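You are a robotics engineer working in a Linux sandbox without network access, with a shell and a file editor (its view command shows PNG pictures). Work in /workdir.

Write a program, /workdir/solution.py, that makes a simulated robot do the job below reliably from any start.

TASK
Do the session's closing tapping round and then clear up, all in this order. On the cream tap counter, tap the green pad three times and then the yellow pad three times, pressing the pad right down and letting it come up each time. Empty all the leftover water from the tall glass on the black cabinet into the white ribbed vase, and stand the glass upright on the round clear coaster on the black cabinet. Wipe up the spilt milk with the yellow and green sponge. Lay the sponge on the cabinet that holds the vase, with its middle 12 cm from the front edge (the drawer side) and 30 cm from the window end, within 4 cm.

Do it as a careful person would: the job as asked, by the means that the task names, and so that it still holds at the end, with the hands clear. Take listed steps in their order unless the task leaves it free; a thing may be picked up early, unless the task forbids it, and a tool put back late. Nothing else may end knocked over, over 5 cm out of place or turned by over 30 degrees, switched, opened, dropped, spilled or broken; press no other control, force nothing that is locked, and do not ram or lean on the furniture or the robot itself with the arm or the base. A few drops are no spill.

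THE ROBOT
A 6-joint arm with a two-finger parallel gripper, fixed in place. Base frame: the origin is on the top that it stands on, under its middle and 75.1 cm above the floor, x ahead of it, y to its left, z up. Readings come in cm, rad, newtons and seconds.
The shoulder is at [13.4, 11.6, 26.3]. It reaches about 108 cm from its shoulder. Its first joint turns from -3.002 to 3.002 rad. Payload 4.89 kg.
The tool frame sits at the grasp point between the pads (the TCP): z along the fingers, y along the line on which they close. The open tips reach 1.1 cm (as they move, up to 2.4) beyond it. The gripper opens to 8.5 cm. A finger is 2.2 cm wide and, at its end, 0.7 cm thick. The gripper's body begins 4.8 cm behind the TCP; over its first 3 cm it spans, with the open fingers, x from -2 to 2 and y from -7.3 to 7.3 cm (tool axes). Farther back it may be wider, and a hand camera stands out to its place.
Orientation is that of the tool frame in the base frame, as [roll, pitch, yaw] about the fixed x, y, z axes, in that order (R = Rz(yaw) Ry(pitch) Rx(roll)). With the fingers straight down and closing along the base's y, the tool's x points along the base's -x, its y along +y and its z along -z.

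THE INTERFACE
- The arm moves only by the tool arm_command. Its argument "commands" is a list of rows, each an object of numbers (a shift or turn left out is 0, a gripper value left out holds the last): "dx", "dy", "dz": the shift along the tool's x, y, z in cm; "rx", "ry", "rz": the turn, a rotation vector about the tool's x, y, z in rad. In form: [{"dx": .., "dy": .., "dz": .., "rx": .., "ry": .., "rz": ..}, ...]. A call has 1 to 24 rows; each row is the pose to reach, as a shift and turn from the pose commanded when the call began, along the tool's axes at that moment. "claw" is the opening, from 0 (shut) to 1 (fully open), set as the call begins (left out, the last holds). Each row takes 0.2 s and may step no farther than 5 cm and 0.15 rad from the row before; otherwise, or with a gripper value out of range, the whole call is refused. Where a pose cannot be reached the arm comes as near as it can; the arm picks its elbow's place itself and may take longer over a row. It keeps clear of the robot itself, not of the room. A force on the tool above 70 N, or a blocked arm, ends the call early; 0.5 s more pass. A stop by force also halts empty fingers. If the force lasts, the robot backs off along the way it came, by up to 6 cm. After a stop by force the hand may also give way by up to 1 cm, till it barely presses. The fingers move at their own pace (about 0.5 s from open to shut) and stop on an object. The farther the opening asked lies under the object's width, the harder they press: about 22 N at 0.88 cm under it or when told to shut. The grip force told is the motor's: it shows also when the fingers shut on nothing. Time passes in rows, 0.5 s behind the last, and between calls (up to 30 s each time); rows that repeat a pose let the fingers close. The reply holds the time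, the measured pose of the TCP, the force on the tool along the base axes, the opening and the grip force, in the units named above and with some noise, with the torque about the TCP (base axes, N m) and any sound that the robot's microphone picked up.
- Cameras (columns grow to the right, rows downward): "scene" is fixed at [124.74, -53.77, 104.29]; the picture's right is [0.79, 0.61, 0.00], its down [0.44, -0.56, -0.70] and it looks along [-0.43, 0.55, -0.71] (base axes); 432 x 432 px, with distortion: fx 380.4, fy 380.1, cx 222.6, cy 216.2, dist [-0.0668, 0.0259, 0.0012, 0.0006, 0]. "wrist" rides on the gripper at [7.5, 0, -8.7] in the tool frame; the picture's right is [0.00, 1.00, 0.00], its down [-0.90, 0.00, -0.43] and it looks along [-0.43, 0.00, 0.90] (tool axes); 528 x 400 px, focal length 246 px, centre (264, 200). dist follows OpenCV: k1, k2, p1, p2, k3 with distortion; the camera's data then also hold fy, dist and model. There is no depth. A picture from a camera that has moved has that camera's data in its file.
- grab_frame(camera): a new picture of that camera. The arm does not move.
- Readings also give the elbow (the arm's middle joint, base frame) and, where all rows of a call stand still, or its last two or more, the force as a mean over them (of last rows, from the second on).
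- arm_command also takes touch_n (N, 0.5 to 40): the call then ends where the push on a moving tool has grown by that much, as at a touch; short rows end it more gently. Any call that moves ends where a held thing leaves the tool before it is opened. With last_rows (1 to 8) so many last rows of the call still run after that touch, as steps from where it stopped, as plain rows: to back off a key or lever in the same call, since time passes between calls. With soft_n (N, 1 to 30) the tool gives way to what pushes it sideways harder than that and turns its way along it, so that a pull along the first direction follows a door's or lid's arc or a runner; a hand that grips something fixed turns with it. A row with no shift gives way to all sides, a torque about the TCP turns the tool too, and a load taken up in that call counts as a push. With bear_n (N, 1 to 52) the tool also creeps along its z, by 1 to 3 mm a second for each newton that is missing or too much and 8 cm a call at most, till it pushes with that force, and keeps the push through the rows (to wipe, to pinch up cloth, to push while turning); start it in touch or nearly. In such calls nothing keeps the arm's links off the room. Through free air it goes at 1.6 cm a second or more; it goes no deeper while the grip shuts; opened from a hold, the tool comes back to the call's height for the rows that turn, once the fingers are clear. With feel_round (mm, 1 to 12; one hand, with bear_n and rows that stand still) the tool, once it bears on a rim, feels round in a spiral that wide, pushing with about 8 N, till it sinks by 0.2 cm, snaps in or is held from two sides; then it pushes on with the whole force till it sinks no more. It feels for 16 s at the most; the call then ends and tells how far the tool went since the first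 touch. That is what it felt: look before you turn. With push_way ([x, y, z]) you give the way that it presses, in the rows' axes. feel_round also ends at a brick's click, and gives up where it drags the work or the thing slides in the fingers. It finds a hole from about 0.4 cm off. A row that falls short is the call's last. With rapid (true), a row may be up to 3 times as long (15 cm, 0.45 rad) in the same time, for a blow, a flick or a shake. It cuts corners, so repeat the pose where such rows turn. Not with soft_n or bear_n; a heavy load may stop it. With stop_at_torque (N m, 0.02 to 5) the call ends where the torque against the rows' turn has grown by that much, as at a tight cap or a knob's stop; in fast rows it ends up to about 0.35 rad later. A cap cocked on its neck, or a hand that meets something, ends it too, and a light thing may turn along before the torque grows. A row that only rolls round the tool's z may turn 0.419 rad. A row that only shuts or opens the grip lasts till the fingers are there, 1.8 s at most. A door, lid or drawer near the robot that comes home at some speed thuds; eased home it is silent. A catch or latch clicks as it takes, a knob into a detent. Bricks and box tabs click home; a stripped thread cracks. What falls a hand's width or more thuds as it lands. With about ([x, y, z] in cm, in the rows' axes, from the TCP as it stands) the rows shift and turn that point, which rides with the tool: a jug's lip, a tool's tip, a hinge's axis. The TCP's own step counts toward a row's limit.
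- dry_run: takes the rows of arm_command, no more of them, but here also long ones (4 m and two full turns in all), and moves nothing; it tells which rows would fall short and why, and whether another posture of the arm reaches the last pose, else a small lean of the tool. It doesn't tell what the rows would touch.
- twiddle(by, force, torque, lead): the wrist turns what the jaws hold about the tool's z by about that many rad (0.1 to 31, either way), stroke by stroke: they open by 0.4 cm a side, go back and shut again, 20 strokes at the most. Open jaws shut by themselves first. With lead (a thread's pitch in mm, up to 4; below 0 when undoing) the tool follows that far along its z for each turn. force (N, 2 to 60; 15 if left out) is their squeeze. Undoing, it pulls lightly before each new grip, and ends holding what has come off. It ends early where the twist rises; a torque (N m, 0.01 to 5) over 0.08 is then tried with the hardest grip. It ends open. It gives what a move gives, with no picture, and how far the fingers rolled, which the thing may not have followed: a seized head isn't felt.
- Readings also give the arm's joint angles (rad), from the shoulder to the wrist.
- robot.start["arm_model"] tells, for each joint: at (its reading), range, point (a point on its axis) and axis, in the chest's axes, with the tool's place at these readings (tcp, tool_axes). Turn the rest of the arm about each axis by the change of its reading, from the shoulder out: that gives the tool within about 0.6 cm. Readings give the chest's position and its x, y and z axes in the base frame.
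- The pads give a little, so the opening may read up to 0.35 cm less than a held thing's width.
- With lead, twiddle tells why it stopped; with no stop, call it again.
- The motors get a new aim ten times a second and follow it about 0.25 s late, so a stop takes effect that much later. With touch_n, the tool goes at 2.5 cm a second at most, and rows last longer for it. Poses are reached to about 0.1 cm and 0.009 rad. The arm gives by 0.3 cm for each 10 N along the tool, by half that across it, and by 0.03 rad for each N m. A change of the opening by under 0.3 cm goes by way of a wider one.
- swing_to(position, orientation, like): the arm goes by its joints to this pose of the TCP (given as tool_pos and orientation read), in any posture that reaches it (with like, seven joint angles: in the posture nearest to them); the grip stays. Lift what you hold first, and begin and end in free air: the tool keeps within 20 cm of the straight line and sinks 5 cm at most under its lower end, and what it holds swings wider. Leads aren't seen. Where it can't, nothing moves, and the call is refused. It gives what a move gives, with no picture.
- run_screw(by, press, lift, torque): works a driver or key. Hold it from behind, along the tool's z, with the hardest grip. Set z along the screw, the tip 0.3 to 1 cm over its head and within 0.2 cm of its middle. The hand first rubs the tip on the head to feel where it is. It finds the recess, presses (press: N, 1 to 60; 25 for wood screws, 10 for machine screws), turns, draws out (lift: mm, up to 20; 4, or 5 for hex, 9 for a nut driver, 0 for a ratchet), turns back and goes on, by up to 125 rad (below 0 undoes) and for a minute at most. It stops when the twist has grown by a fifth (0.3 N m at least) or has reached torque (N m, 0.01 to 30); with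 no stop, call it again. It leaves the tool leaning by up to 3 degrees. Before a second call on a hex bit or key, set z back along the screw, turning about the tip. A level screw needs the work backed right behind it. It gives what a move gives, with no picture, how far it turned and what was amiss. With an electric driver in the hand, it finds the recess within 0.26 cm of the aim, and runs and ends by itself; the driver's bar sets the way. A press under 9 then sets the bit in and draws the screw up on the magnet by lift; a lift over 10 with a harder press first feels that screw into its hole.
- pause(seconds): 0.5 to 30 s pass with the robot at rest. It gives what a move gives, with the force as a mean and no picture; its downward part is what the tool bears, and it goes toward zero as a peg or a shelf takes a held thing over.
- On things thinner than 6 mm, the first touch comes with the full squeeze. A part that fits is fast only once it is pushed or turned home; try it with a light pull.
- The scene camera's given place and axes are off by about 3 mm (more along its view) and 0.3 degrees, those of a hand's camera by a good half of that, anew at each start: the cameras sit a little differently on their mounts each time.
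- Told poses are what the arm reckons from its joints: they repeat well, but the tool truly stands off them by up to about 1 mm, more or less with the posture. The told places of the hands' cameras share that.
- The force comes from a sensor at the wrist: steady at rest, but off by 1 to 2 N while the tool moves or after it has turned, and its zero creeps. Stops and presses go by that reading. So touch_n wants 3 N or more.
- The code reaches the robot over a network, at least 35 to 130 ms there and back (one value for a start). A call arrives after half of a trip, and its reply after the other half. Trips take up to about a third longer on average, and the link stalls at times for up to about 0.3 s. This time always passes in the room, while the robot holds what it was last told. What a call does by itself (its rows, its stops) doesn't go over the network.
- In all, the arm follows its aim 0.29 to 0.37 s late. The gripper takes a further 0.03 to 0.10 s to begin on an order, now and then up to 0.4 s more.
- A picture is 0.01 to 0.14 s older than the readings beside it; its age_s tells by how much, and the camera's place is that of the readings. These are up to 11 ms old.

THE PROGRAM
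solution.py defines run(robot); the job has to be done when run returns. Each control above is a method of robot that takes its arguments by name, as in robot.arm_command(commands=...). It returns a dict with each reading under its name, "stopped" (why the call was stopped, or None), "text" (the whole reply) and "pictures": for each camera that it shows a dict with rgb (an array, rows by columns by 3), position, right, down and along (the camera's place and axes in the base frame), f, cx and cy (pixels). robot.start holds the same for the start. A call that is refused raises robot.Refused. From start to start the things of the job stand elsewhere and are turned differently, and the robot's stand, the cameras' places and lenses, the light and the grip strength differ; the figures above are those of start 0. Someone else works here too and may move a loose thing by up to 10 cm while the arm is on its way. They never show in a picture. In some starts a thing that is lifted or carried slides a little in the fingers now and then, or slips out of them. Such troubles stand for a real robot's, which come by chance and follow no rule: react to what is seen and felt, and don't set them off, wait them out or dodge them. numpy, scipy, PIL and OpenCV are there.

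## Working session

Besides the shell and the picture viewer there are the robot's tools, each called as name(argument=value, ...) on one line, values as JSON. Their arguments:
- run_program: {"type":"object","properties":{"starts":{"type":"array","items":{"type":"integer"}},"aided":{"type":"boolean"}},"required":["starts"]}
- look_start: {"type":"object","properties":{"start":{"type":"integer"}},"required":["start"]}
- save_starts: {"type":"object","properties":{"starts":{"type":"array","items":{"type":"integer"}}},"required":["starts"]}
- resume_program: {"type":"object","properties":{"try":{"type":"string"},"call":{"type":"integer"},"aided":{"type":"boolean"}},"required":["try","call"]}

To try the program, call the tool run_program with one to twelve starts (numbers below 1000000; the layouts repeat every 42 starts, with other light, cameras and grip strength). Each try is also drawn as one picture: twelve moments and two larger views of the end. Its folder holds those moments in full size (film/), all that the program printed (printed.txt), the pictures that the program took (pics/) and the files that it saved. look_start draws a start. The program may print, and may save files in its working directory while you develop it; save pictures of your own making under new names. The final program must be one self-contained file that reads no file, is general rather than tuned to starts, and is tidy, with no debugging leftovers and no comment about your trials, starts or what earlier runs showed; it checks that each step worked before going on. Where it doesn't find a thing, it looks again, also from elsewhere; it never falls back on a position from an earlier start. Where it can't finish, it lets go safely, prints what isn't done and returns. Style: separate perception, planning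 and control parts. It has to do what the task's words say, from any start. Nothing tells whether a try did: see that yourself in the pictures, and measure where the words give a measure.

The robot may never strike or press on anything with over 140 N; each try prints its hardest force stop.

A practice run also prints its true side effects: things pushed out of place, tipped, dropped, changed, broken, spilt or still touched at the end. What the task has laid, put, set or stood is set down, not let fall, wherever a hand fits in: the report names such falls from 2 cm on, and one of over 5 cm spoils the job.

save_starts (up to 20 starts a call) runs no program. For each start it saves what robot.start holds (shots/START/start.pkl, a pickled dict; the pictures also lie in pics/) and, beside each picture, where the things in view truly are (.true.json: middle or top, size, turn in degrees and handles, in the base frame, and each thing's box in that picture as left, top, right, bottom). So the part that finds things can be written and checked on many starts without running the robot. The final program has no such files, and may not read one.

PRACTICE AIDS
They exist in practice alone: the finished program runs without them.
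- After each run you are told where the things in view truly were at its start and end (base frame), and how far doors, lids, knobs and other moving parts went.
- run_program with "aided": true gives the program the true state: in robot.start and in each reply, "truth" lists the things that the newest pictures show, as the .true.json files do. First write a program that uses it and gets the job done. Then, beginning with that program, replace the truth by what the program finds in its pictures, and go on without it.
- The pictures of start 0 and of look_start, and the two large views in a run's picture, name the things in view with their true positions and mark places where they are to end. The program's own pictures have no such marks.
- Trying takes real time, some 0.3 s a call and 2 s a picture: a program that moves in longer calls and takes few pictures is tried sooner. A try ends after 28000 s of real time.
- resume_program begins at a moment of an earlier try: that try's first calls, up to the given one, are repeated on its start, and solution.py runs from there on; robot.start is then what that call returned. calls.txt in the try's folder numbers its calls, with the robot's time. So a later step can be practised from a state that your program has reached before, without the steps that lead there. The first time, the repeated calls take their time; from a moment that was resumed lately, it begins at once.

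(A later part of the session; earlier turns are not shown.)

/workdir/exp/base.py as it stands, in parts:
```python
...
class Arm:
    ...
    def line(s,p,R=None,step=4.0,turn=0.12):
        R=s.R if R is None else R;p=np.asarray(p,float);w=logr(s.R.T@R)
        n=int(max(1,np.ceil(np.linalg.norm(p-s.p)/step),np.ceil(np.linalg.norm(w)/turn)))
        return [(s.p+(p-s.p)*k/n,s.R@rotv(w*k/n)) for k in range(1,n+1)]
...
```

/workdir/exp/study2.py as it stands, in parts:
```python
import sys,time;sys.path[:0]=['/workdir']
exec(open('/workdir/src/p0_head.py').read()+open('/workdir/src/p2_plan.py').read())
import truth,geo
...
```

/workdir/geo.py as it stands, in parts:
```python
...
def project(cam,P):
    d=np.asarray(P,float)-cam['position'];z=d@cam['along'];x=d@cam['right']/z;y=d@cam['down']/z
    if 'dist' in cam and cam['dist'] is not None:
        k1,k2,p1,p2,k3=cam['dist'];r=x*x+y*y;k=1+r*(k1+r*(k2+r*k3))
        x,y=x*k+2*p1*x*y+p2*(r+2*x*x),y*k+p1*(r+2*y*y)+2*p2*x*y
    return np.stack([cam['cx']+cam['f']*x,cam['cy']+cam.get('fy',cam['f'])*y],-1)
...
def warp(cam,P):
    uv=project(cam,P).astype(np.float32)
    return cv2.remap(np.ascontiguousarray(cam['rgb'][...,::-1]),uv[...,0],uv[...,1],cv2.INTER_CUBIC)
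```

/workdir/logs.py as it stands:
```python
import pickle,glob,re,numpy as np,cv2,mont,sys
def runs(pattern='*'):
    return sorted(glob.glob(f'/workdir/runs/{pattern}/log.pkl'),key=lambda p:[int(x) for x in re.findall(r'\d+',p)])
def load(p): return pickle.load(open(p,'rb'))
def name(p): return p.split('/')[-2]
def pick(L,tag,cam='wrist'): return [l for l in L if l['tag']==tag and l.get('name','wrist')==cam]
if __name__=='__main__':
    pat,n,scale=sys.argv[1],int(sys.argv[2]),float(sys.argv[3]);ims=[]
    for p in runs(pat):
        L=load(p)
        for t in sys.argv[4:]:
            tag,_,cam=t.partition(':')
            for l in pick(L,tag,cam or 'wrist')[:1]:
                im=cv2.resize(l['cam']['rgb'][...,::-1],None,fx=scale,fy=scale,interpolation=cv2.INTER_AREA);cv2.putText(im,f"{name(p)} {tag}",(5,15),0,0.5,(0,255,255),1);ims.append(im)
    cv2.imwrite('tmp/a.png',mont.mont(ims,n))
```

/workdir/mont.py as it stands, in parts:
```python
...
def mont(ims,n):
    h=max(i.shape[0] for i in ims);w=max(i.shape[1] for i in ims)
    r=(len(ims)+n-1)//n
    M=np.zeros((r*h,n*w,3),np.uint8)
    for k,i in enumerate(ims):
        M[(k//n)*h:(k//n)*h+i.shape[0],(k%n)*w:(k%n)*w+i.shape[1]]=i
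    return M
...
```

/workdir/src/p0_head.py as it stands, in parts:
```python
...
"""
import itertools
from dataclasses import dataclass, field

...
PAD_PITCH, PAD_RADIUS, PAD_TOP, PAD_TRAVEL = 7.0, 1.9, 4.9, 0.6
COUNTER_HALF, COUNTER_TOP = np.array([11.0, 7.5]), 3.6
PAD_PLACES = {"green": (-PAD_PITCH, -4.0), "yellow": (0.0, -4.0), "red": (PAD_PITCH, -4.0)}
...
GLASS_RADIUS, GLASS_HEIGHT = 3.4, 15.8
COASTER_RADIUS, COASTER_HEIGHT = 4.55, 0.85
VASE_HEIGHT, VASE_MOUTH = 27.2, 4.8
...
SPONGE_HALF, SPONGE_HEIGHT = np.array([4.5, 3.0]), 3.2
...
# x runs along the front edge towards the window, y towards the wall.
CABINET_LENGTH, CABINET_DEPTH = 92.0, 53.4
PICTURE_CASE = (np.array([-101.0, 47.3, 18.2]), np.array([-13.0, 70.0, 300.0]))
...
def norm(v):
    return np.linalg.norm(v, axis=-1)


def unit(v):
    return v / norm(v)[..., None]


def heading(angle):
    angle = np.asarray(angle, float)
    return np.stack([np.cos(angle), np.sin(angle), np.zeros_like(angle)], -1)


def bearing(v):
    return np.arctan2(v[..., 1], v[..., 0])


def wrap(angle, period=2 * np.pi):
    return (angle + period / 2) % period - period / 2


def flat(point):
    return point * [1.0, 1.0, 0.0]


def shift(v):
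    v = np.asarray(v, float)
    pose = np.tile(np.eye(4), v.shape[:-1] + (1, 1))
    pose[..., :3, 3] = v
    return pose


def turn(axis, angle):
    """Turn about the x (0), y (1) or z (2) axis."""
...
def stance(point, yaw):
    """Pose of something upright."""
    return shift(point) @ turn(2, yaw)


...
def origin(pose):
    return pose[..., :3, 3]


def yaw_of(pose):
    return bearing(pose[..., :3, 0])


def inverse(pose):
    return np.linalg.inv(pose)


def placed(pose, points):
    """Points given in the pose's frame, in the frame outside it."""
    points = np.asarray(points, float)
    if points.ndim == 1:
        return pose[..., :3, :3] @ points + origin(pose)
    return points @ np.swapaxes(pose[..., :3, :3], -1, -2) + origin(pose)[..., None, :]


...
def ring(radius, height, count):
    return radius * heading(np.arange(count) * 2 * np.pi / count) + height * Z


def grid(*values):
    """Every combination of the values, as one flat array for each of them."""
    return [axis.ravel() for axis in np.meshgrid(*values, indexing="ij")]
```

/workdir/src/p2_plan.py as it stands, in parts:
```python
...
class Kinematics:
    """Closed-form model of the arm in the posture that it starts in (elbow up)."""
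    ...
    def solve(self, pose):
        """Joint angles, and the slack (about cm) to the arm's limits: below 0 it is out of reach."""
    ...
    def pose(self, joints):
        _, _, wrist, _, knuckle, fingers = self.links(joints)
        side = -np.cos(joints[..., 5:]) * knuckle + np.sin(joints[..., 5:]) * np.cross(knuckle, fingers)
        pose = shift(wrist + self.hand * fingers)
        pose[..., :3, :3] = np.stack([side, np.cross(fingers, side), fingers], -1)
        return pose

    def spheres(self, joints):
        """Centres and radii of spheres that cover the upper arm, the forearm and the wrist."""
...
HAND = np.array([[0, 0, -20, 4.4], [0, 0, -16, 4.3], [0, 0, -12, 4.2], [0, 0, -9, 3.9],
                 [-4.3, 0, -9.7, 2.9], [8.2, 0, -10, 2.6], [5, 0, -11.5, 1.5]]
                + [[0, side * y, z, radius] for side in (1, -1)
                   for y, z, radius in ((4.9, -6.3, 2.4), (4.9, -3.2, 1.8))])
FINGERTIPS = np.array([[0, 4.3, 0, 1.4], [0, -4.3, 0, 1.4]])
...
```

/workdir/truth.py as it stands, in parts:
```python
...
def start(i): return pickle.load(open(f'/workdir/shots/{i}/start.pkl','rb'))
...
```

View /workdir/tmp/a.png

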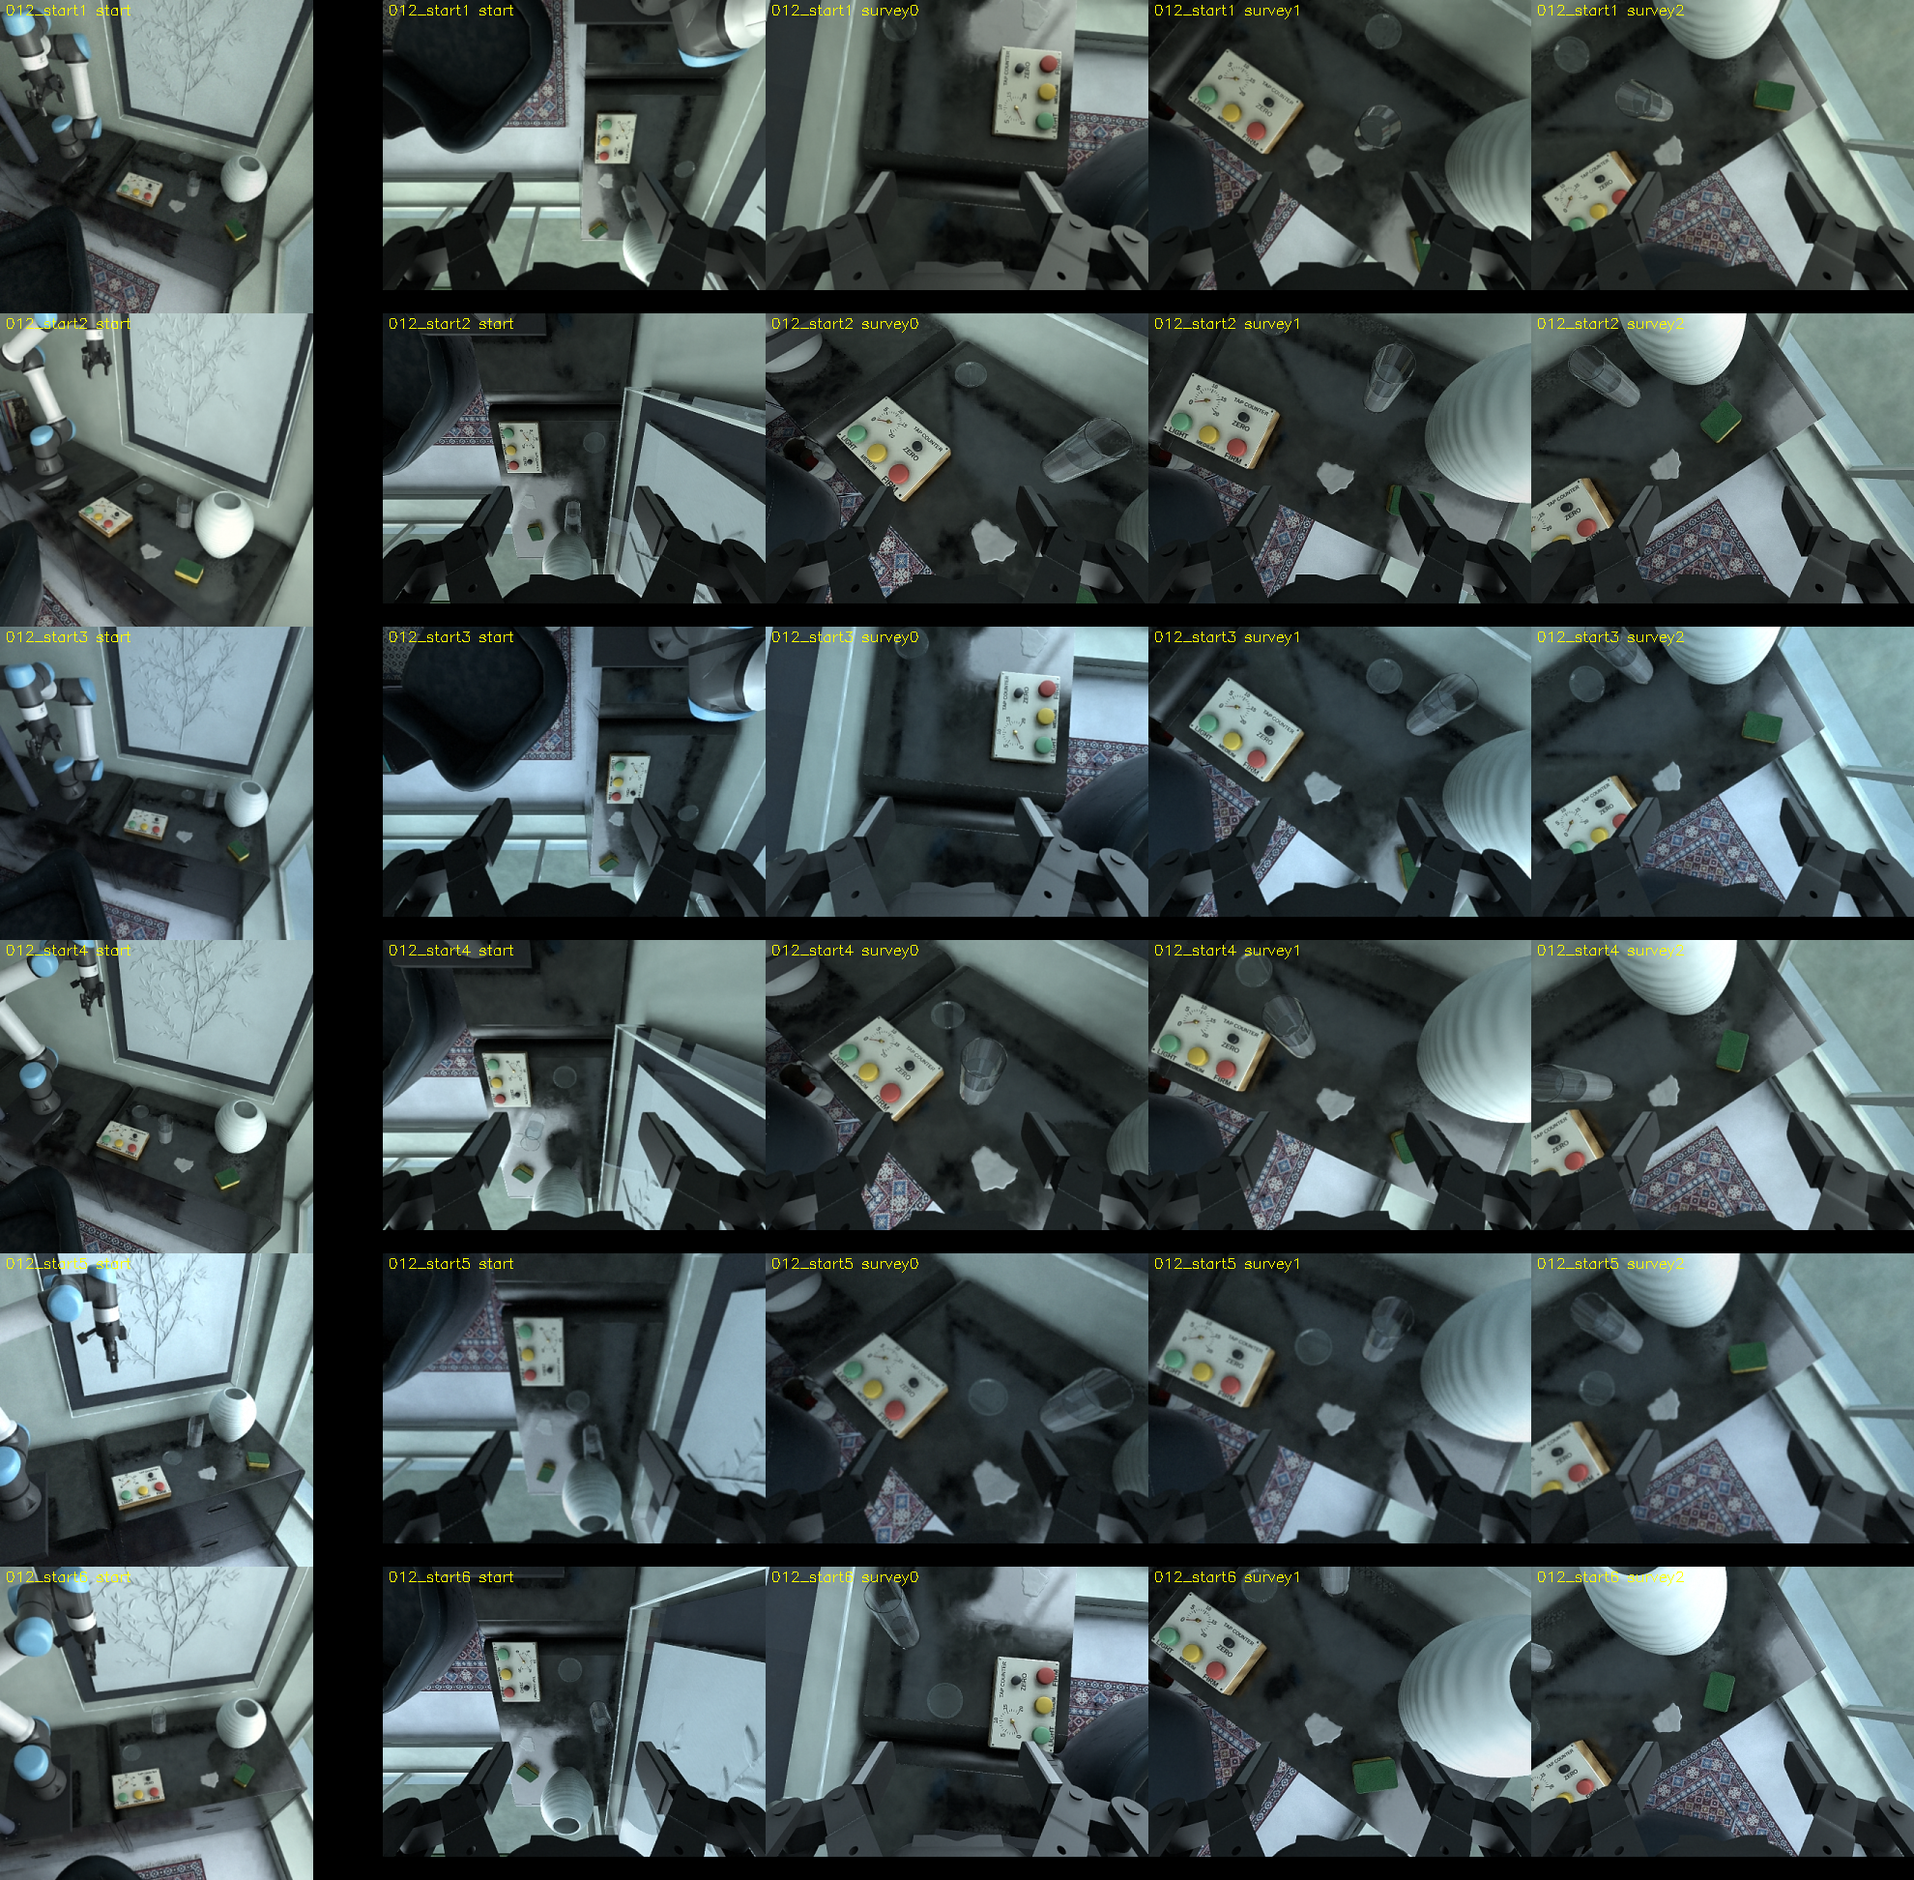

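```bash
cd /workdir; python3 logs.py '012*[1256]' 6 0.62 tap glass_high glass_near ready back coaster_far coaster_near placed milk sponge sponge_near sponge_held
```

```text
(no output)
```

View /workdir/tmp/a.png

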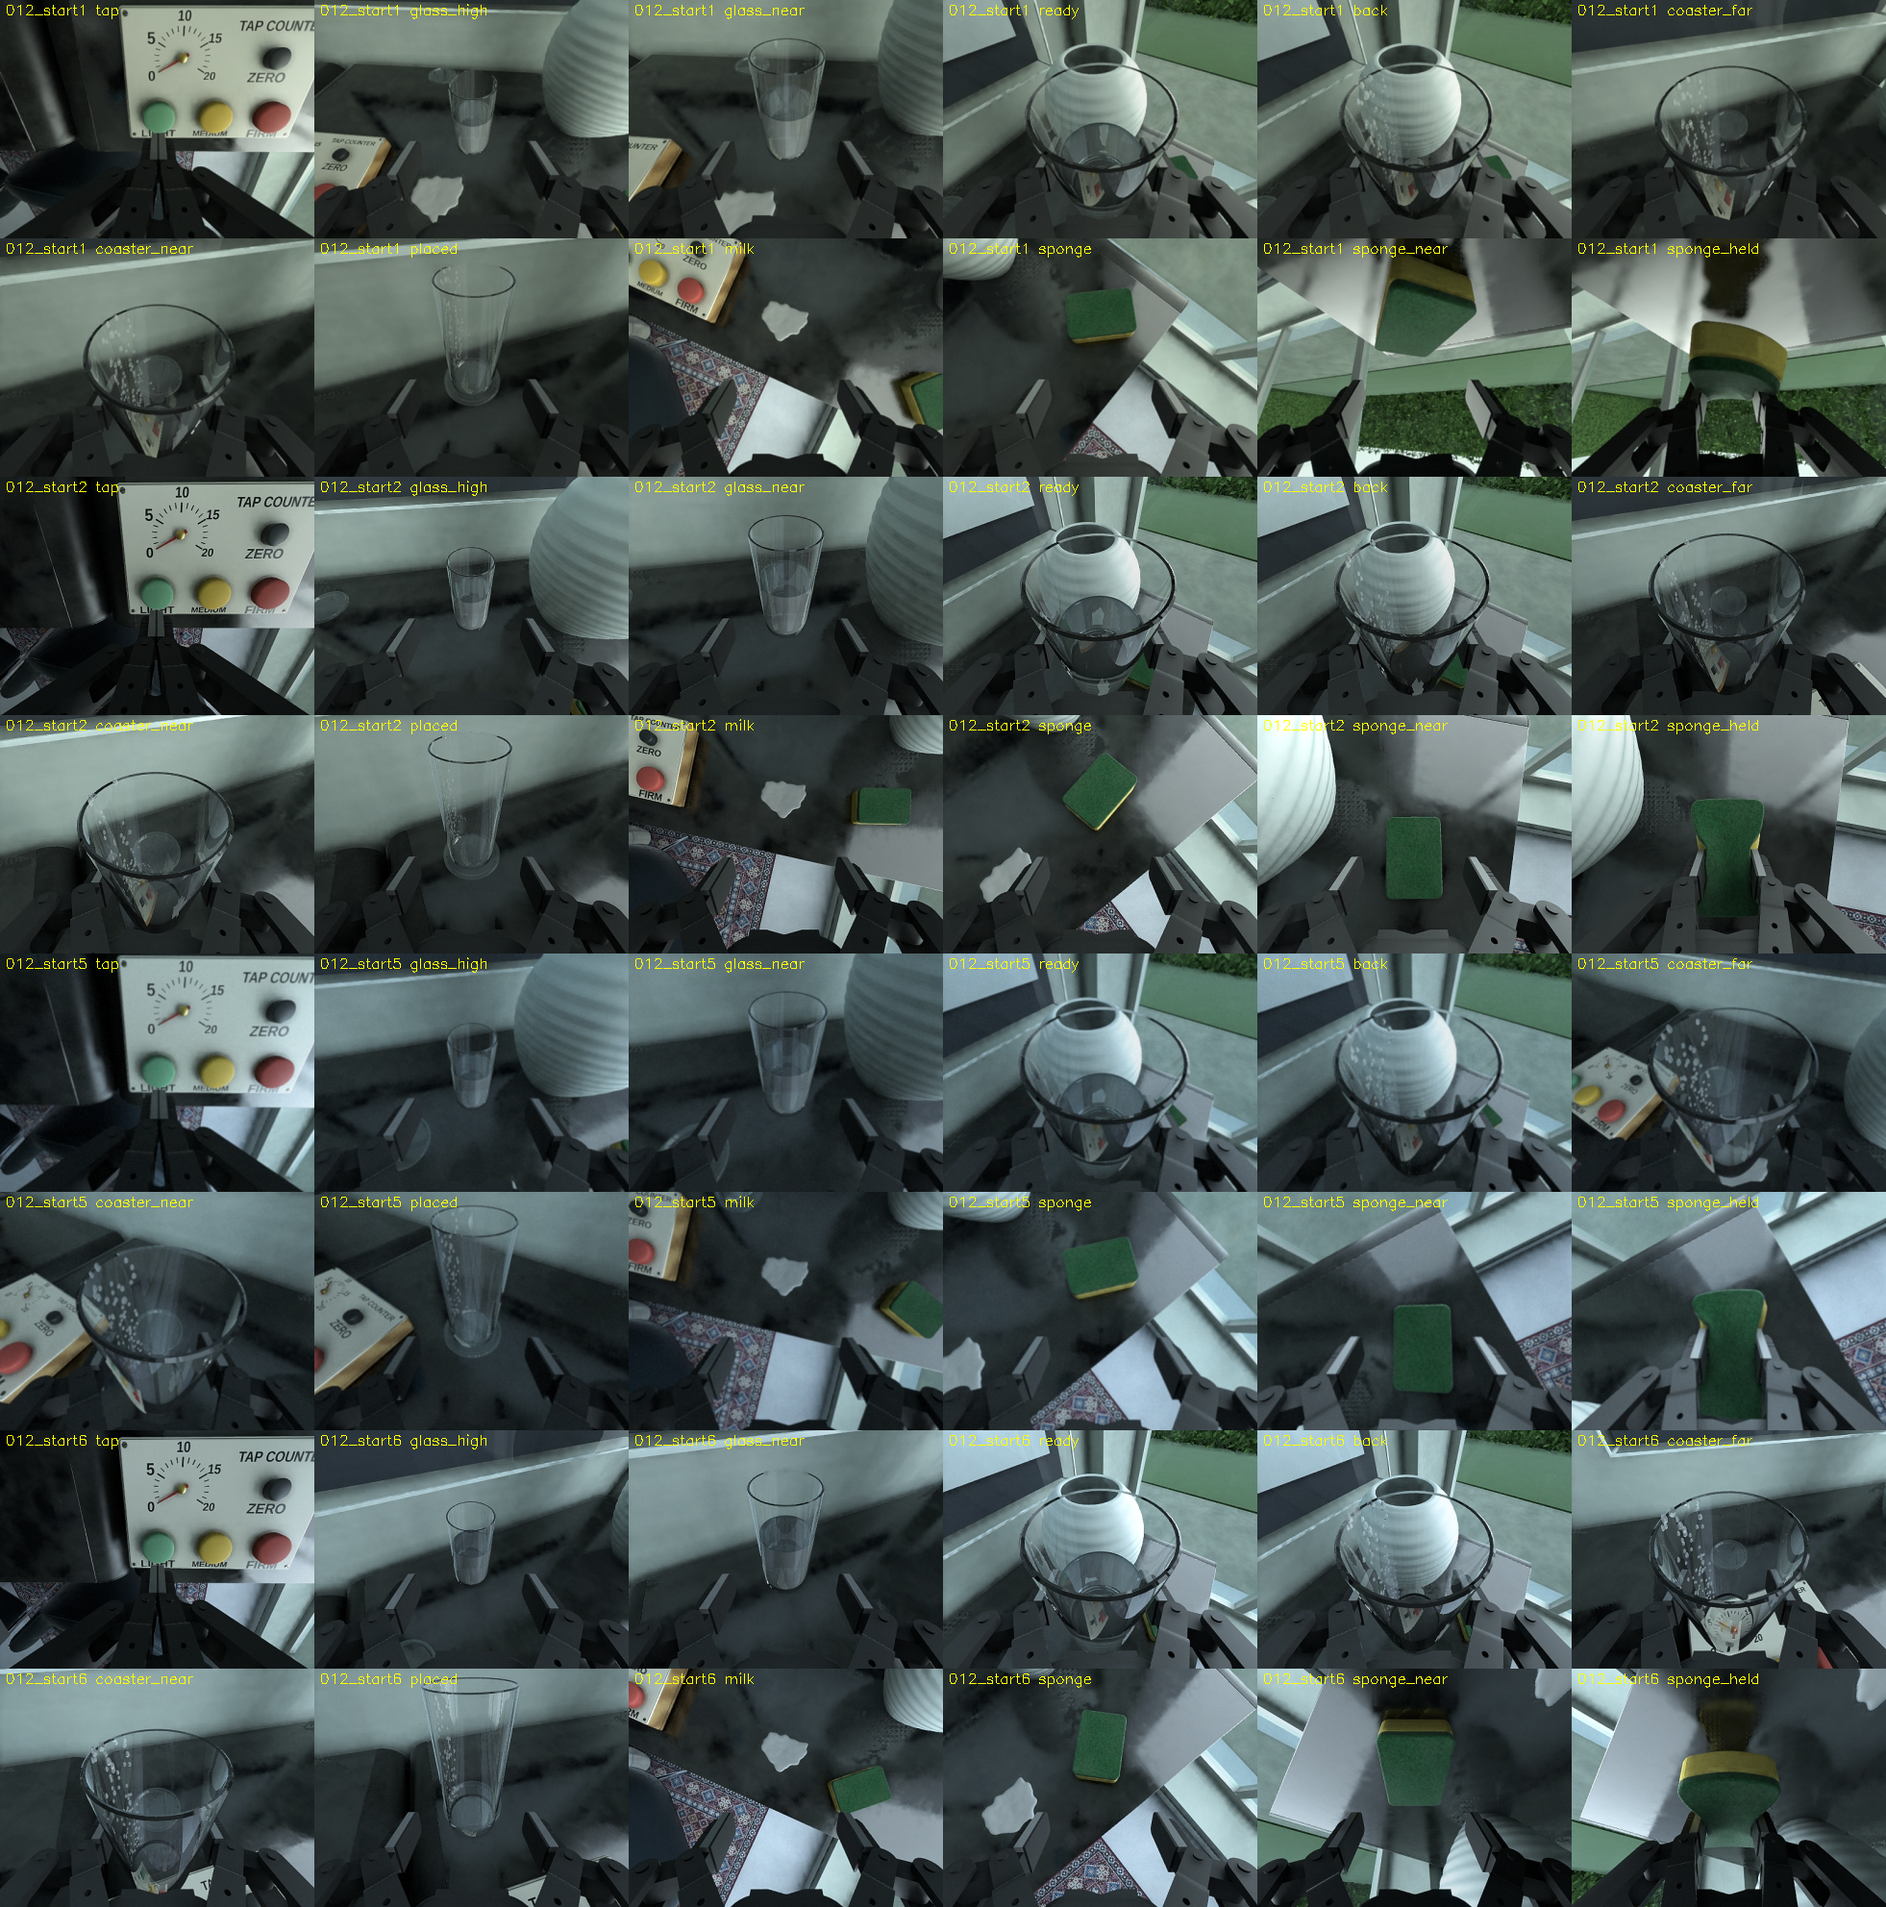

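```bash
cd /workdir; python3 - <<'E'
import numpy as np,truth,geo,logs,cv2
def samp(cam,P):
    uv=geo.project(cam,P);c,r=int(round(uv[0])),int(round(uv[1]))
    H,W=cam['rgb'].shape[:2]
    if 2<=c<W-2 and 2<=r<H-2: return cam['rgb'][r-1:r+2,c-1:c+2].reshape(-1,3).mean(0)
S={}
def add(k,cam,T):
    rgb=cam['rgb'].astype(float)+6;lg=np.log(rgb);lum=lg.mean(-1);m=lum>np.median(lum);white=np.median((lg-lum[...,None])[m],0)
    Y=np.array(T['yellow tapping pad']['centre']);G=np.array(T['green tapping pad']['centre']);d=(Y-G)/7;n=np.array([-d[1],d[0],0])
    for name,P in dict(green=G+[0,0,.6],yellow=Y+[0,0,.6],red=Y+7*d+[0,0,.6],cream=Y+3.6*n+1.5*d-[0,0,.7],sponge=np.array(T['sponge']['centre'])+[0,0,1.6],top=Y+14*d+8*n-[0,0,4.3],milk=cab+R@[0,-14,0],vase=np.array(T['ribbed vase']['centre'])+[0,-9,6]).items():
        s=samp(cam,P)
        if s is not None:
            l=np.log(s+6)-white;S.setdefault((k,name),[]).append([l.mean(),l[0]-l[1],(l[0]+l[1])/2-l[2]])
for i in range(60):
    cab,R=geo.cab(i);add('scene',truth.start(i)['pictures']['scene'],truth.load(i))
for p in logs.runs('012*'):
    L=logs.load(p);cab,R=geo.cab(int(logs.name(p).split('start')[1]))
    for l in L:
        if l['name']=='wrist' and l['tag'] in('survey1','survey2','milk'): add('wrist',l['cam'],l['truth'])
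for k,v in S.items(): print(k,len(v),'lum/rg/yb',np.percentile(v,[5,50,95],axis=0).T.round(2).tolist())
print({k:v for k,v in L[0]['cam'].items() if k!='rgb'},{k:v for k,v in L[1]['cam'].items() if k!='rgb'})
E
python3 - <<'E'
import sys;sys.path.insert(0,'/workdir')
import numpy as np,geo,logs,cv2,mont
L=logs.load(logs.runs('012*2')[0]);ims=[]
l=logs.pick(L,'tap')[0];Y=np.array(l['truth']['yellow tapping pad']['centre'])
x,y=np.meshgrid(np.arange(-12.5,12.5,1/30),np.arange(9,-9,-1/30))
for z in (3.65,4.9):
    im=geo.warp(l['cam'],np.stack([Y[0]+x,Y[1]+4+y,z+0*x],-1))
    for k in range(-12,13): cv2.line(im,(int((k+12.5)*30),0),(int((k+12.5)*30),540),(0,255,255) if k%5==0 else (90,90,0),1) if z>4 or k%5==0 else 0
    for k in range(-8,9): cv2.line(im,(0,int((9-k)*30)),(750,int((9-k)*30)),(0,255,255) if k%5==0 else (90,90,0),1) if z>4 or k%5==0 else 0
    ims.append(im)
# side-on warps of glass and vase
for tag,name,half,top,s in (('glass_near','tall glass',6,18,30),('ready','ribbed vase',13,30,18)):
    l=logs.pick(L,tag)[0] if tag!='ready' else logs.pick(L,'start','scene')[0];c=np.array(l['truth'][name]['centre']);c[2]=0;d=c-l['cam']['position'];d[2]=0;d/=np.linalg.norm(d);r=np.array([d[1],-d[0],0])
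    a,z=np.meshgrid(np.arange(-half,half,1/s),np.arange(top,-2,-1/s));im=geo.warp(l['cam'],c+a[...,None]*r+z[...,None]*[0,0,1]);im=np.clip(im*(2.0 if s==30 else 1.0),0,255).astype(np.uint8)
    for k in range(-half,half): cv2.line(im,(int((k+half)*s),0),(int((k+half)*s),8 if k%5 else 20),(0,255,255),1)
    for k in range(top): cv2.line(im,(0,int((top-k)*s)),(8 if k%5 else 20,int((top-k)*s)),(0,255,255),1)
    ims.append(im)
cv2.imwrite('/workdir/tmp/a.png',mont.mont(ims,2))
E
```

```text
('scene', 'green') 60 lum/rg/yb [[4.47, 4.64, 4.89], [-0.33, -0.31, -0.28], [0.07, 0.1, 0.11]]
('scene', 'yellow') 60 lum/rg/yb [[4.59, 4.76, 4.99], [0.2, 0.22, 0.23], [0.79, 0.89, 0.92]]
('scene', 'red') 60 lum/rg/yb [[4.3, 4.47, 4.69], [0.73, 0.76, 0.79], [0.43, 0.47, 0.49]]
('scene', 'cream') 60 lum/rg/yb [[4.96, 5.1, 5.26], [0.06, 0.06, 0.09], [0.09, 0.12, 0.18]]
('scene', 'sponge') 60 lum/rg/yb [[3.92, 4.03, 4.22], [-0.53, -0.47, -0.36], [0.09, 0.14, 0.16]]
('scene', 'top') 60 lum/rg/yb [[3.51, 3.97, 4.2], [-0.04, -0.01, 0.11], [-0.05, -0.01, 0.19]]
('scene', 'milk') 60 lum/rg/yb [[4.75, 4.89, 5.04], [0.03, 0.04, 0.05], [0.01, 0.03, 0.04]]
('scene', 'vase') 60 lum/rg/yb [[5.31, 5.42, 5.52], [0.02, 0.03, 0.07], [0.02, 0.04, 0.07]]
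('wrist', 'green') 9 lum/rg/yb [[3.91, 4.65, 4.77], [-0.34, -0.33, -0.12], [0.01, 0.06, 0.07]]
('wrist', 'yellow') 14 lum/rg/yb [[3.77, 4.71, 4.85], [0.0, 0.2, 0.21], [-0.03, 0.86, 0.89]]
('wrist', 'red') 17 lum/rg/yb [[4.39, 4.48, 4.62], [0.73, 0.75, 0.77], [0.42, 0.44, 0.44]]
('wrist', 'cream') 14 lum/rg/yb [[5.08, 5.13, 5.26], [0.04, 0.06, 0.06], [0.08, 0.08, 0.1]]
('wrist', 'sponge') 18 lum/rg/yb [[3.28, 4.07, 4.17], [-0.54, -0.5, -0.0], [-0.05, 0.11, 0.13]]
('wrist', 'top') 18 lum/rg/yb [[3.63, 3.84, 3.98], [-0.05, 0.0, 0.07], [-0.04, 0.03, 0.12]]
('wrist', 'milk') 18 lum/rg/yb [[4.83, 4.91, 4.99], [0.01, 0.03, 0.04], [-0.0, 0.0, 0.02]]
('wrist', 'vase') 12 lum/rg/yb [[5.36, 5.44, 5.51], [0.02, 0.03, 0.05], [-0.0, 0.01, 0.06]]
{'position': array([ 45.32, -54.11, 123.51]), 'right': array([ 0.9845, -0.1752,  0.    ]), 'down': array([-0.1439, -0.809 , -0.5699]), 'along': array([ 0.0998,  0.5611, -0.8217]), 'f': 387.7, 'cx': 222.6, 'cy': 216.2, 'fy': 387.5, 'dist': array([-0.0668,  0.0259,  0.0012,  0.0006,  0.    ]), 'model': 'radial', 'age_s': 0.095} {'position': array([28.07, 15.77, 69.14]), 'right': array([ 8.e-04,  1.e+00, -6.e-04]), 'down': array([ 9.029e-01, -5.000e-04,  4.299e-01]), 'along': array([ 4.299e-01, -9.000e-04, -9.029e-01]), 'f': 245.8, 'cx': 264.0, 'cy': 200.0, 'age_s': 0.101}
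```

View /workdir/tmp/a.png

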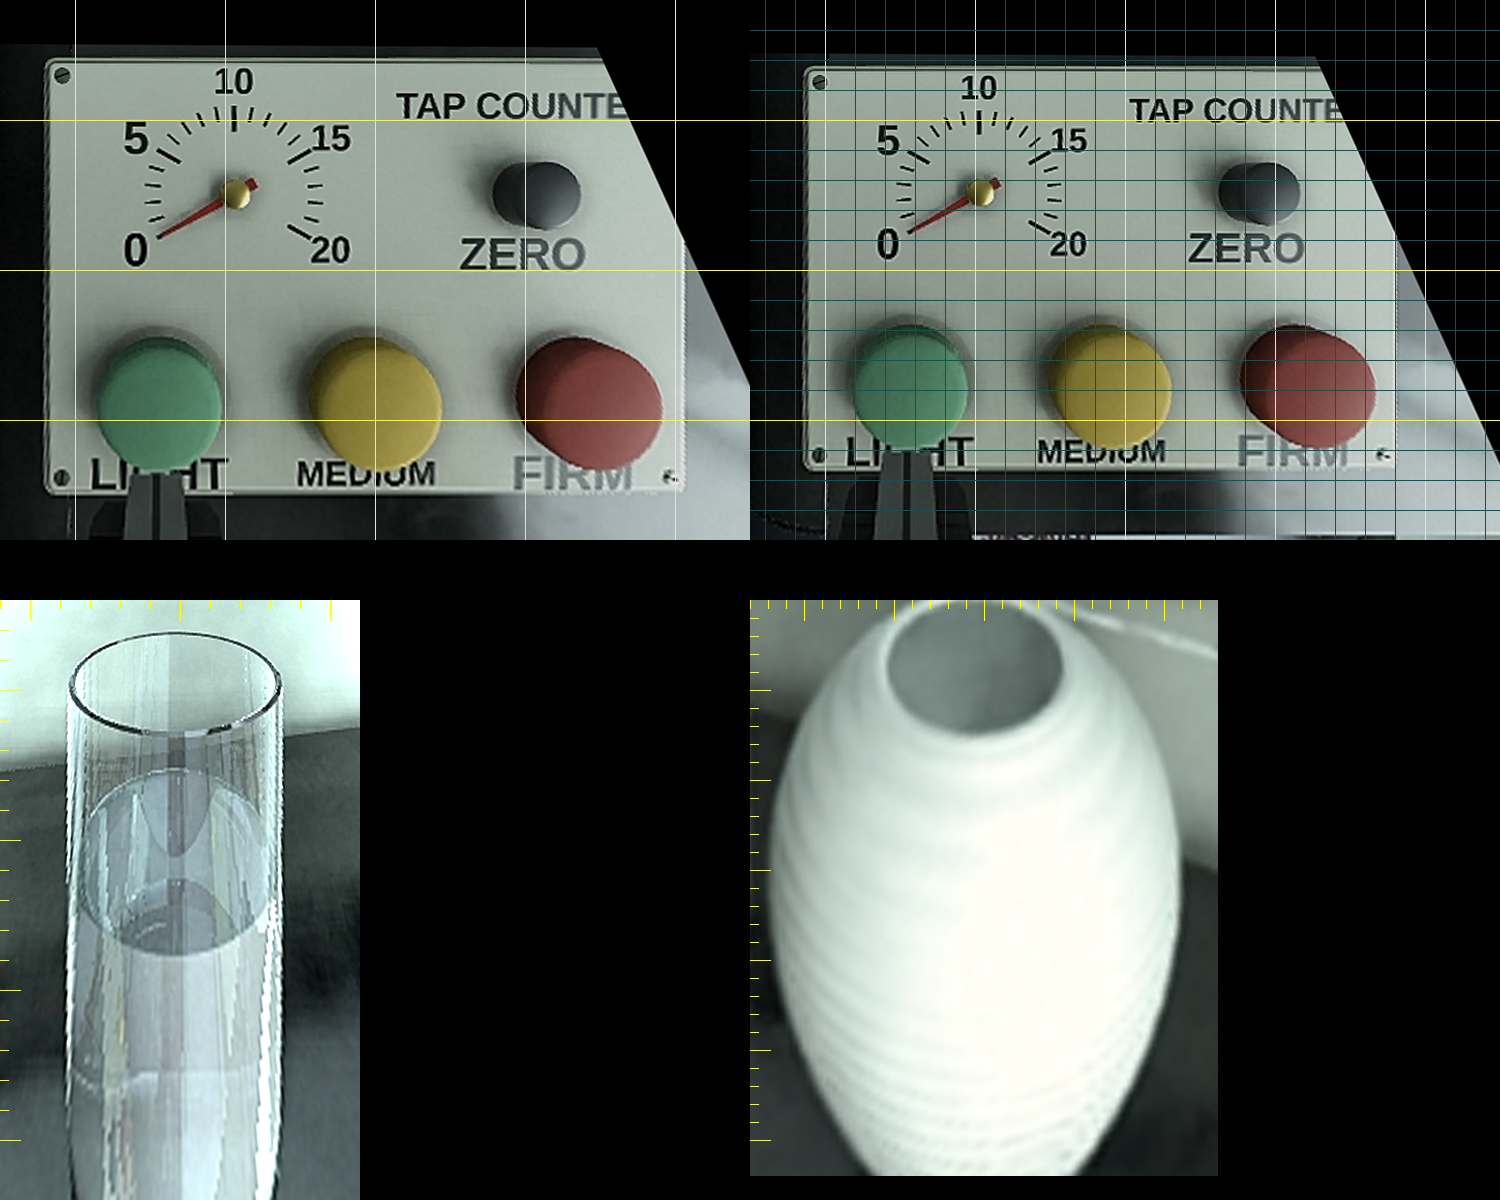

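```bash
cd /workdir; cat > src/p1_see.py <<'E'


# ======================================================================================
# Perception
# ======================================================================================

class Picture:
    """A camera's picture as maps to match against, and the part of it that the robot leaves free."""

    TINTS = {"green": (-1.0, 0.0), "yellow": (0.0, 1.0), "red": (1.0, 0.0)}

    def __init__(self, data):
        self.eye = np.array(data["position"])
        self.axes = np.array([data["right"], data["down"], data["along"]], np.float32)
        self.focus = np.array([data["f"], data.get("fy", data["f"])], np.float32)
        self.centre = np.array([data["cx"], data["cy"]], np.float32)
        self.distortion = data.get("dist")
        red, green, blue = np.moveaxis(np.log(data["rgb"].astype(np.float32) + 10), -1, 0)
        light = (red + green + blue) / 3
        self.maps = {("light", 0): light, ("edge", 0): self.edge_map(light), ("green", 0): green - red,
                     ("red", 0): red - green, ("yellow", 0): (red + green) / 2 - blue}
        self.free = np.zeros(light.shape, np.uint8)
        self.free[2:-2, 2:-2] = 1

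    @staticmethod
    def edge_map(light):
        """Doubled direction of the slope, of length near 1 on any line that stands out of the grain."""
        smooth = cv2.GaussianBlur(light, (0, 0), 0.8)
        slope = cv2.Sobel(smooth, -1, 1, 0) + 1j * cv2.Sobel(smooth, -1, 0, 1)
        doubled = slope ** 2 / (np.abs(slope) ** 2 + (2.0 * np.median(np.abs(slope))) ** 2)
        return np.dstack([doubled.real, doubled.imag]).astype(np.float32)

    def project(self, points):
        """Pixels (column, row) of points in the base frame; what is out of the lens's field lies far off."""
        local = (points - self.eye).astype(np.float32) @ self.axes.T
        depth = np.maximum(local[..., 2], 1e-3)
        x, y = local[..., 0] / depth, local[..., 1] / depth
        if self.distortion is not None:
            k1, k2, p1, p2, k3 = map(float, self.distortion)
            square = np.minimum(x * x + y * y, 1.5)
            gain = 1 + square * (k1 + square * (k2 + square * k3))
            x, y = (x * gain + 2 * p1 * x * y + p2 * (square + 2 * x * x),
                    y * gain + 2 * p2 * x * y + p1 * (square + 2 * y * y))
        return np.clip(np.stack([x, y], -1) * self.focus + self.centre, -5000, 5000)

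    def read(self, name, pixels, blur=0.0):
        """A map at these pixels (a two-dimensional array of them), blurred by about so many pixels."""
        level = 0 if blur < 0.5 else 2 ** (round(2 * np.log2(blur)) / 2)
        if (name, level) not in self.maps:
            self.maps[name, level] = cv2.GaussianBlur(self.maps[name, 0], (0, 0), level)
        return cv2.remap(self.maps[name, level], pixels, None, cv2.INTER_LINEAR, borderMode=cv2.BORDER_REPLICATE)

    def shows(self, pixels):
        return cv2.remap(self.free, pixels, None, cv2.INTER_NEAREST)

    def without(self, bodies):
        """The picture with these bodies, each a cloud of points, blanked out."""
        picture = copy.copy(self)
        picture.free = self.free.copy()
        for body in bodies:
            ahead = body[(body - self.eye) @ self.axes[2] > 1.0]
            if len(ahead) > 2:
                cv2.fillConvexPoly(picture.free, cv2.convexHull(self.project(ahead).astype(np.int32)), 0)
        return picture

    def without_fingers(self, gap):
        """The hand camera's picture with the fingers and the palm blanked out."""
        rows, columns = np.indices(self.free.shape)
        aside, down = np.abs(columns - self.centre[0]) / self.focus[0], (rows - self.centre[1]) / self.focus[1]
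        between, beside = (aside < 0.038 * gap) & (down < 0.64), (aside > 0.25 + 0.05 * gap) & (down < 0.33)
        picture = copy.copy(self)
        picture.free = self.free & ((down < 0.12) | between | beside)
        return picture


@dataclass
class Probes:
    """Pairs of points on a thing. In the map "edge" a line should run from a to b;
    in any other map a should exceed b by `contrast`."""
    name: str
    a: np.ndarray
    b: np.ndarray
    weight: float = 1.0
    contrast: float = 1.0

    def match(self, picture, poses, blur):
        """For each pose, the agreement (up to `weight`) and how much of that weight was in view."""
        a, b = picture.project(placed(poses, self.a)), picture.project(placed(poses, self.b))
        shown = picture.shows(a) & picture.shows(b)
        if self.name == "edge":
            (x, y), slope = np.moveaxis(b - a, -1, 0), picture.read("edge", (a + b) / 2, blur)
            agreement = ((y * y - x * x) * slope[..., 0] - 2 * x * y * slope[..., 1]) / (x * x + y * y + 1e-6)
        else:
            step = picture.read(self.name, a, blur) - picture.read(self.name, b, blur)
            agreement = np.clip(step / self.contrast, -1, 1)
        return self.weight * np.array([(agreement * shown).mean(-1), shown.mean(-1)])


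def lines(points, weight=1.0):
    return Probes("edge", points[..., :-1, :], points[..., 1:, :], weight)


def circle(radius, height, count=32):
    return ring(radius, height, count)[np.arange(count + 1) % count]


def rectangle(half, height, count=6):
    corners = np.c_[np.array([[1, 1], [-1, 1], [-1, -1], [1, -1], [1, 1]]) * half, np.full(5, height)]
    sides = [np.linspace(a, b, count, endpoint=False) for a, b in itertools.pairwise(corners)]
    return np.vstack(sides + [corners[:1]])


# Each template gives the probes of a thing for a camera at `eye` in the thing's own frame.

def counter_template(eye):
    pads = [Probes(name, np.r_[place, 0] + ring(1.3, PAD_TOP, 6), np.r_[place, 0] + ring(2.9, 4.2, 6), 0.22, contrast)
            for (name, place), contrast in zip(PAD_PLACES.items(), (0.3, 0.6, 0.55))]
    return pads + [lines(rectangle(COUNTER_HALF - 0.3, COUNTER_TOP), 0.34)]


def needle_template(eye):
    needle = np.linspace([0.9, 0, 3.9], [2.3, 0, 3.9], 6)
    return [Probes("red", needle, needle + side * Y, 0.3, 0.6) for side in (-0.5, 0.5)] + [
        Probes("yellow", ring(0.3, 4.0, 8), ring(0.8, 4.0, 8), 0.4, 0.7)]


def sponge_template(eye):
    inside, outside = (rectangle(SPONGE_HALF + more, SPONGE_HEIGHT, 4)[1:] for more in (-0.6, 0.6))
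    return [Probes("green", inside, outside, 0.75, 0.35), lines(rectangle(SPONGE_HALF, SPONGE_HEIGHT, 4), 0.25)]


def vase_template(eye):
    return [lines(circle(VASE_MOUTH, VASE_HEIGHT), 0.4),
            Probes("light", ring(VASE_MOUTH + 0.5, VASE_HEIGHT, 24), ring(VASE_MOUTH - 0.8, VASE_HEIGHT, 24), 0.6, 0.6)]


def glass_template(eye):
    graze = np.arccos(np.minimum(GLASS_RADIUS / norm(eye[..., :2]), 1))
    heights = np.linspace(2.5, GLASS_HEIGHT - 0.5, 11)[:, None] * Z
    return [lines(circle(GLASS_RADIUS - 0.1, GLASS_HEIGHT), 0.56)] + [
        lines((GLASS_RADIUS - 0.05) * heading(bearing(eye) + side * graze)[..., None, :] + heights, 0.22)
        for side in (-1, 1)]


def coaster_template(eye):
    return [lines(circle(COASTER_RADIUS, 0.6), 0.65),
            Probes("light", ring(COASTER_RADIUS - 0.6, 0.6, 24), ring(COASTER_RADIUS + 0.8, 0.6, 24), 0.35, 0.15)]


def cabinet_corner_template(eye):
    """The dark top against the lighter wall behind it and the window beside it."""
    back = np.linspace([-4, CABINET_DEPTH, 0], [-CABINET_LENGTH, CABINET_DEPTH, 0], 12)
    end = np.linspace([0, 2, 0], [0, CABINET_DEPTH - 4, 0], 8)
    return [Probes("light", edge + 3 * outward, edge - depth * outward, 0.25, 0.8)
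            for edge, outward in ((back, Y), (end, X)) for depth in (4, 12)]


def cabinet_template(eye):
    """The front and back edges, and the outline of the rounded window end."""
    lean = np.arctan2(-eye[..., :1], eye[..., 2:])
    brow = CABINET_ROUNDING * ((np.cos(lean) - 1) * X + (np.sin(lean) - 1) * Z)
    end = brow[..., None, :] + np.linspace(1, CABINET_DEPTH - 4, 17)[:, None] * Y
    along = np.linspace(-6, 6 - CABINET_LENGTH, 25)[:, None] * X
    return [lines(along, 0.4), lines(along + CABINET_DEPTH * Y, 0.2), lines(end, 0.2),
            Probes("light", end + 0.8 * X, end - 0.8 * X, 0.2, 0.5)]


def match(template, pictures, poses, grain):
    """How much speaks for each pose, the agreement of what is in view (up to 1), and how much that is.
    Details finer than `grain` cm are blurred away."""
    total = np.zeros((2, len(poses)))
    for picture in pictures:
        offset = picture.eye - origin(poses)
        eye = (offset[:, None] @ poses[:, :3, :3])[:, 0]
        blur = max(0.7, 0.6 * grain * picture.focus[0] / np.median(norm(offset)))
        total += sum(probes.match(picture, poses, blur) for probes in template(eye))
    return total[0] / np.sqrt(total[1] + 0.2), total[0] / (total[1] + 0.05), total[1]


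@dataclass
class Fit:
    pose: np.ndarray
    support: float
    agreement: float
    shown: float


def fit(template, pictures, pose_of, axes, grain, keep=4, rounds=3):
    """The pose that suits the pictures best. `axes` hold the values to try for each argument of
    `pose_of`; the best few places on that grid are then refined."""
    values = np.array(grid(*axes)).T
    support = np.concatenate([match(template, pictures, pose_of(*part.T), grain)[0]
                              for part in np.array_split(values, len(values) // 6000 + 1)])
    field = support.reshape([len(axis) for axis in axes])
    peaks = np.flatnonzero(field == ndimage.maximum_filter(field, 3))
    best = values[peaks[np.argsort(-support[peaks])[:keep]]]
    steps = np.array(grid(*[[-2, -1, 0, 1, 2] if len(axes) < 4 else [-1, 0, 1]] * len(axes))).T
    steps = steps * [axis[1] - axis[0] for axis in axes]
    for scale in 0.5 ** np.arange(1, rounds + 1):
        values = best[:, None] + scale * steps
        found = np.array(match(template, pictures, pose_of(*values.reshape(-1, len(axes)).T), scale * grain))
        found = found.reshape(3, len(best), -1)
        index = np.arange(len(best)), found[0].argmax(1)
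        best, scores = values[index], found[:, index[0], index[1]]
    winner = scores[0].argmax()
    return Fit(pose_of(*best[winner]), *scores[:, winner])


def span(reach, step):
    return step * np.arange(-round(reach / step), round(reach / step) + 1)


def sliding(frame):
    """pose_of for something upright that is shifted and turned from this frame."""
    return lambda x, y, yaw=0.0: frame @ stance(np.stack([x, y, 0 * x], -1), yaw)
E
python3 - <<'E'
s=open('/workdir/src/p0_head.py').read()
s=s.replace("import itertools\n","import copy\nimport itertools\n").replace("CABINET_LENGTH, CABINET_DEPTH = 92.0, 53.4","CABINET_LENGTH, CABINET_DEPTH, CABINET_ROUNDING = 92.0, 53.4, 5.0")
open('/workdir/src/p0_head.py','w').write(s)
E
cat > dev.py <<'E'
import numpy as np,truth,geo,logs,cv2,time
exec(''.join(open(f'/workdir/src/{f}').read() for f in ('p0_head.py','p1_see.py','p2_plan.py')))
def true_cab(i):
    c,R=geo.cab(i);return stance(c,np.arctan2(R[1,0],R[0,0]))@shift([46,-25.7,0])
def true_poses(T):
    g=lambda n:flat(np.array(T[n]['centre']));o={}
    if 'yellow tapping pad' in T: o['counter']=stance(g('yellow tapping pad'),bearing(g('yellow tapping pad')-g('green tapping pad')))@shift([0,4,0])
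    for n,k in (('vase','ribbed vase'),('glass','tall glass'),('coaster','glass coaster')):
        if k in T: o[n]=shift(g(k))
    if 'sponge' in T:
        k=np.array(T['sponge']['corners'])[:,:2];o['sponge']=stance(g('sponge'),bearing(max([k[1]-k[0],k[2]-k[1]],key=np.linalg.norm)))
    return o
BALL=unit(np.array([p for p in itertools.product((-1.,0,1),repeat=3) if any(p)]))
def arm_bodies(K,pose):
    j=K.solve(pose)[0];out=[]
    for c,r in K.spheres(j)+[(placed(pose,np.vstack([HAND,FINGERTIPS])[:,:3]),np.vstack([HAND,FINGERTIPS])[:,3])]:
        out+=[a+(b+0.8)*BALL for a,b in zip(c,r)]
    return out
def pic(l,K):
    p=Picture(l['cam'])
    return p.without_fingers(l['gap']) if l['name']=='wrist' else p.without(arm_bodies(K,l['pose']))
def start_pics(i):
    s=truth.start(i);K=Kinematics(s);pose=shift(s['tool_pos']);pose[:3,:3]=Rotation.from_euler('xyz',s['orientation']).as_matrix()
    return [pic(dict(cam=s['pictures'][n],name=n,gap=8.5,pose=pose),K) for n in('scene','wrist')]
def err(pose,true,period=2*np.pi):
    d=inverse(true)@pose;return np.r_[origin(d)[:2],np.degrees(wrap(yaw_of(d),period))].round(1)
E
cat > exp/t_cab.py <<'E'
from dev import *
E=[]
for i in range(60):
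    t=time.time();P=start_pics(i);T=true_cab(i)
    f=fit(cabinet_corner_template,P[:1],lambda yaw,x,y:turn(2,yaw)@shift(np.stack([x,y,0*x],-1)),[span(1.5,0.05),np.arange(80,170,4.),np.arange(-70,20,4.)],3.0,6,2)
    g=fit(cabinet_template,P,lambda x,y,yaw:sliding(f.pose@shift([-46,26,0]))(x,y,yaw)@shift([46,-26,0]),[span(6,1),span(5,1),span(0.09,0.015)],1.0)
    print(i,err(f.pose,T),round(f.agreement,2),round(f.shown,2),err(g.pose,T),round(g.agreement,2),round(time.time()-t,1),end=' | ' if i%2==0 else '\n')
E
PYTHONPATH=. python3 exp/t_cab.py
```

```text
Traceback (most recent call last):
  File "/workdir/exp/t_cab.py", line 1, in <module>
    from dev import *
  File "/workdir/dev.py", line 1, in <module>
    import numpy as np,truth,geo,logs,cv2,time
  File "/workdir/geo.py", line 1, in <module>
    import numpy as np,cv2,truth
ModuleNotFoundError: No module named 'cv2'
```

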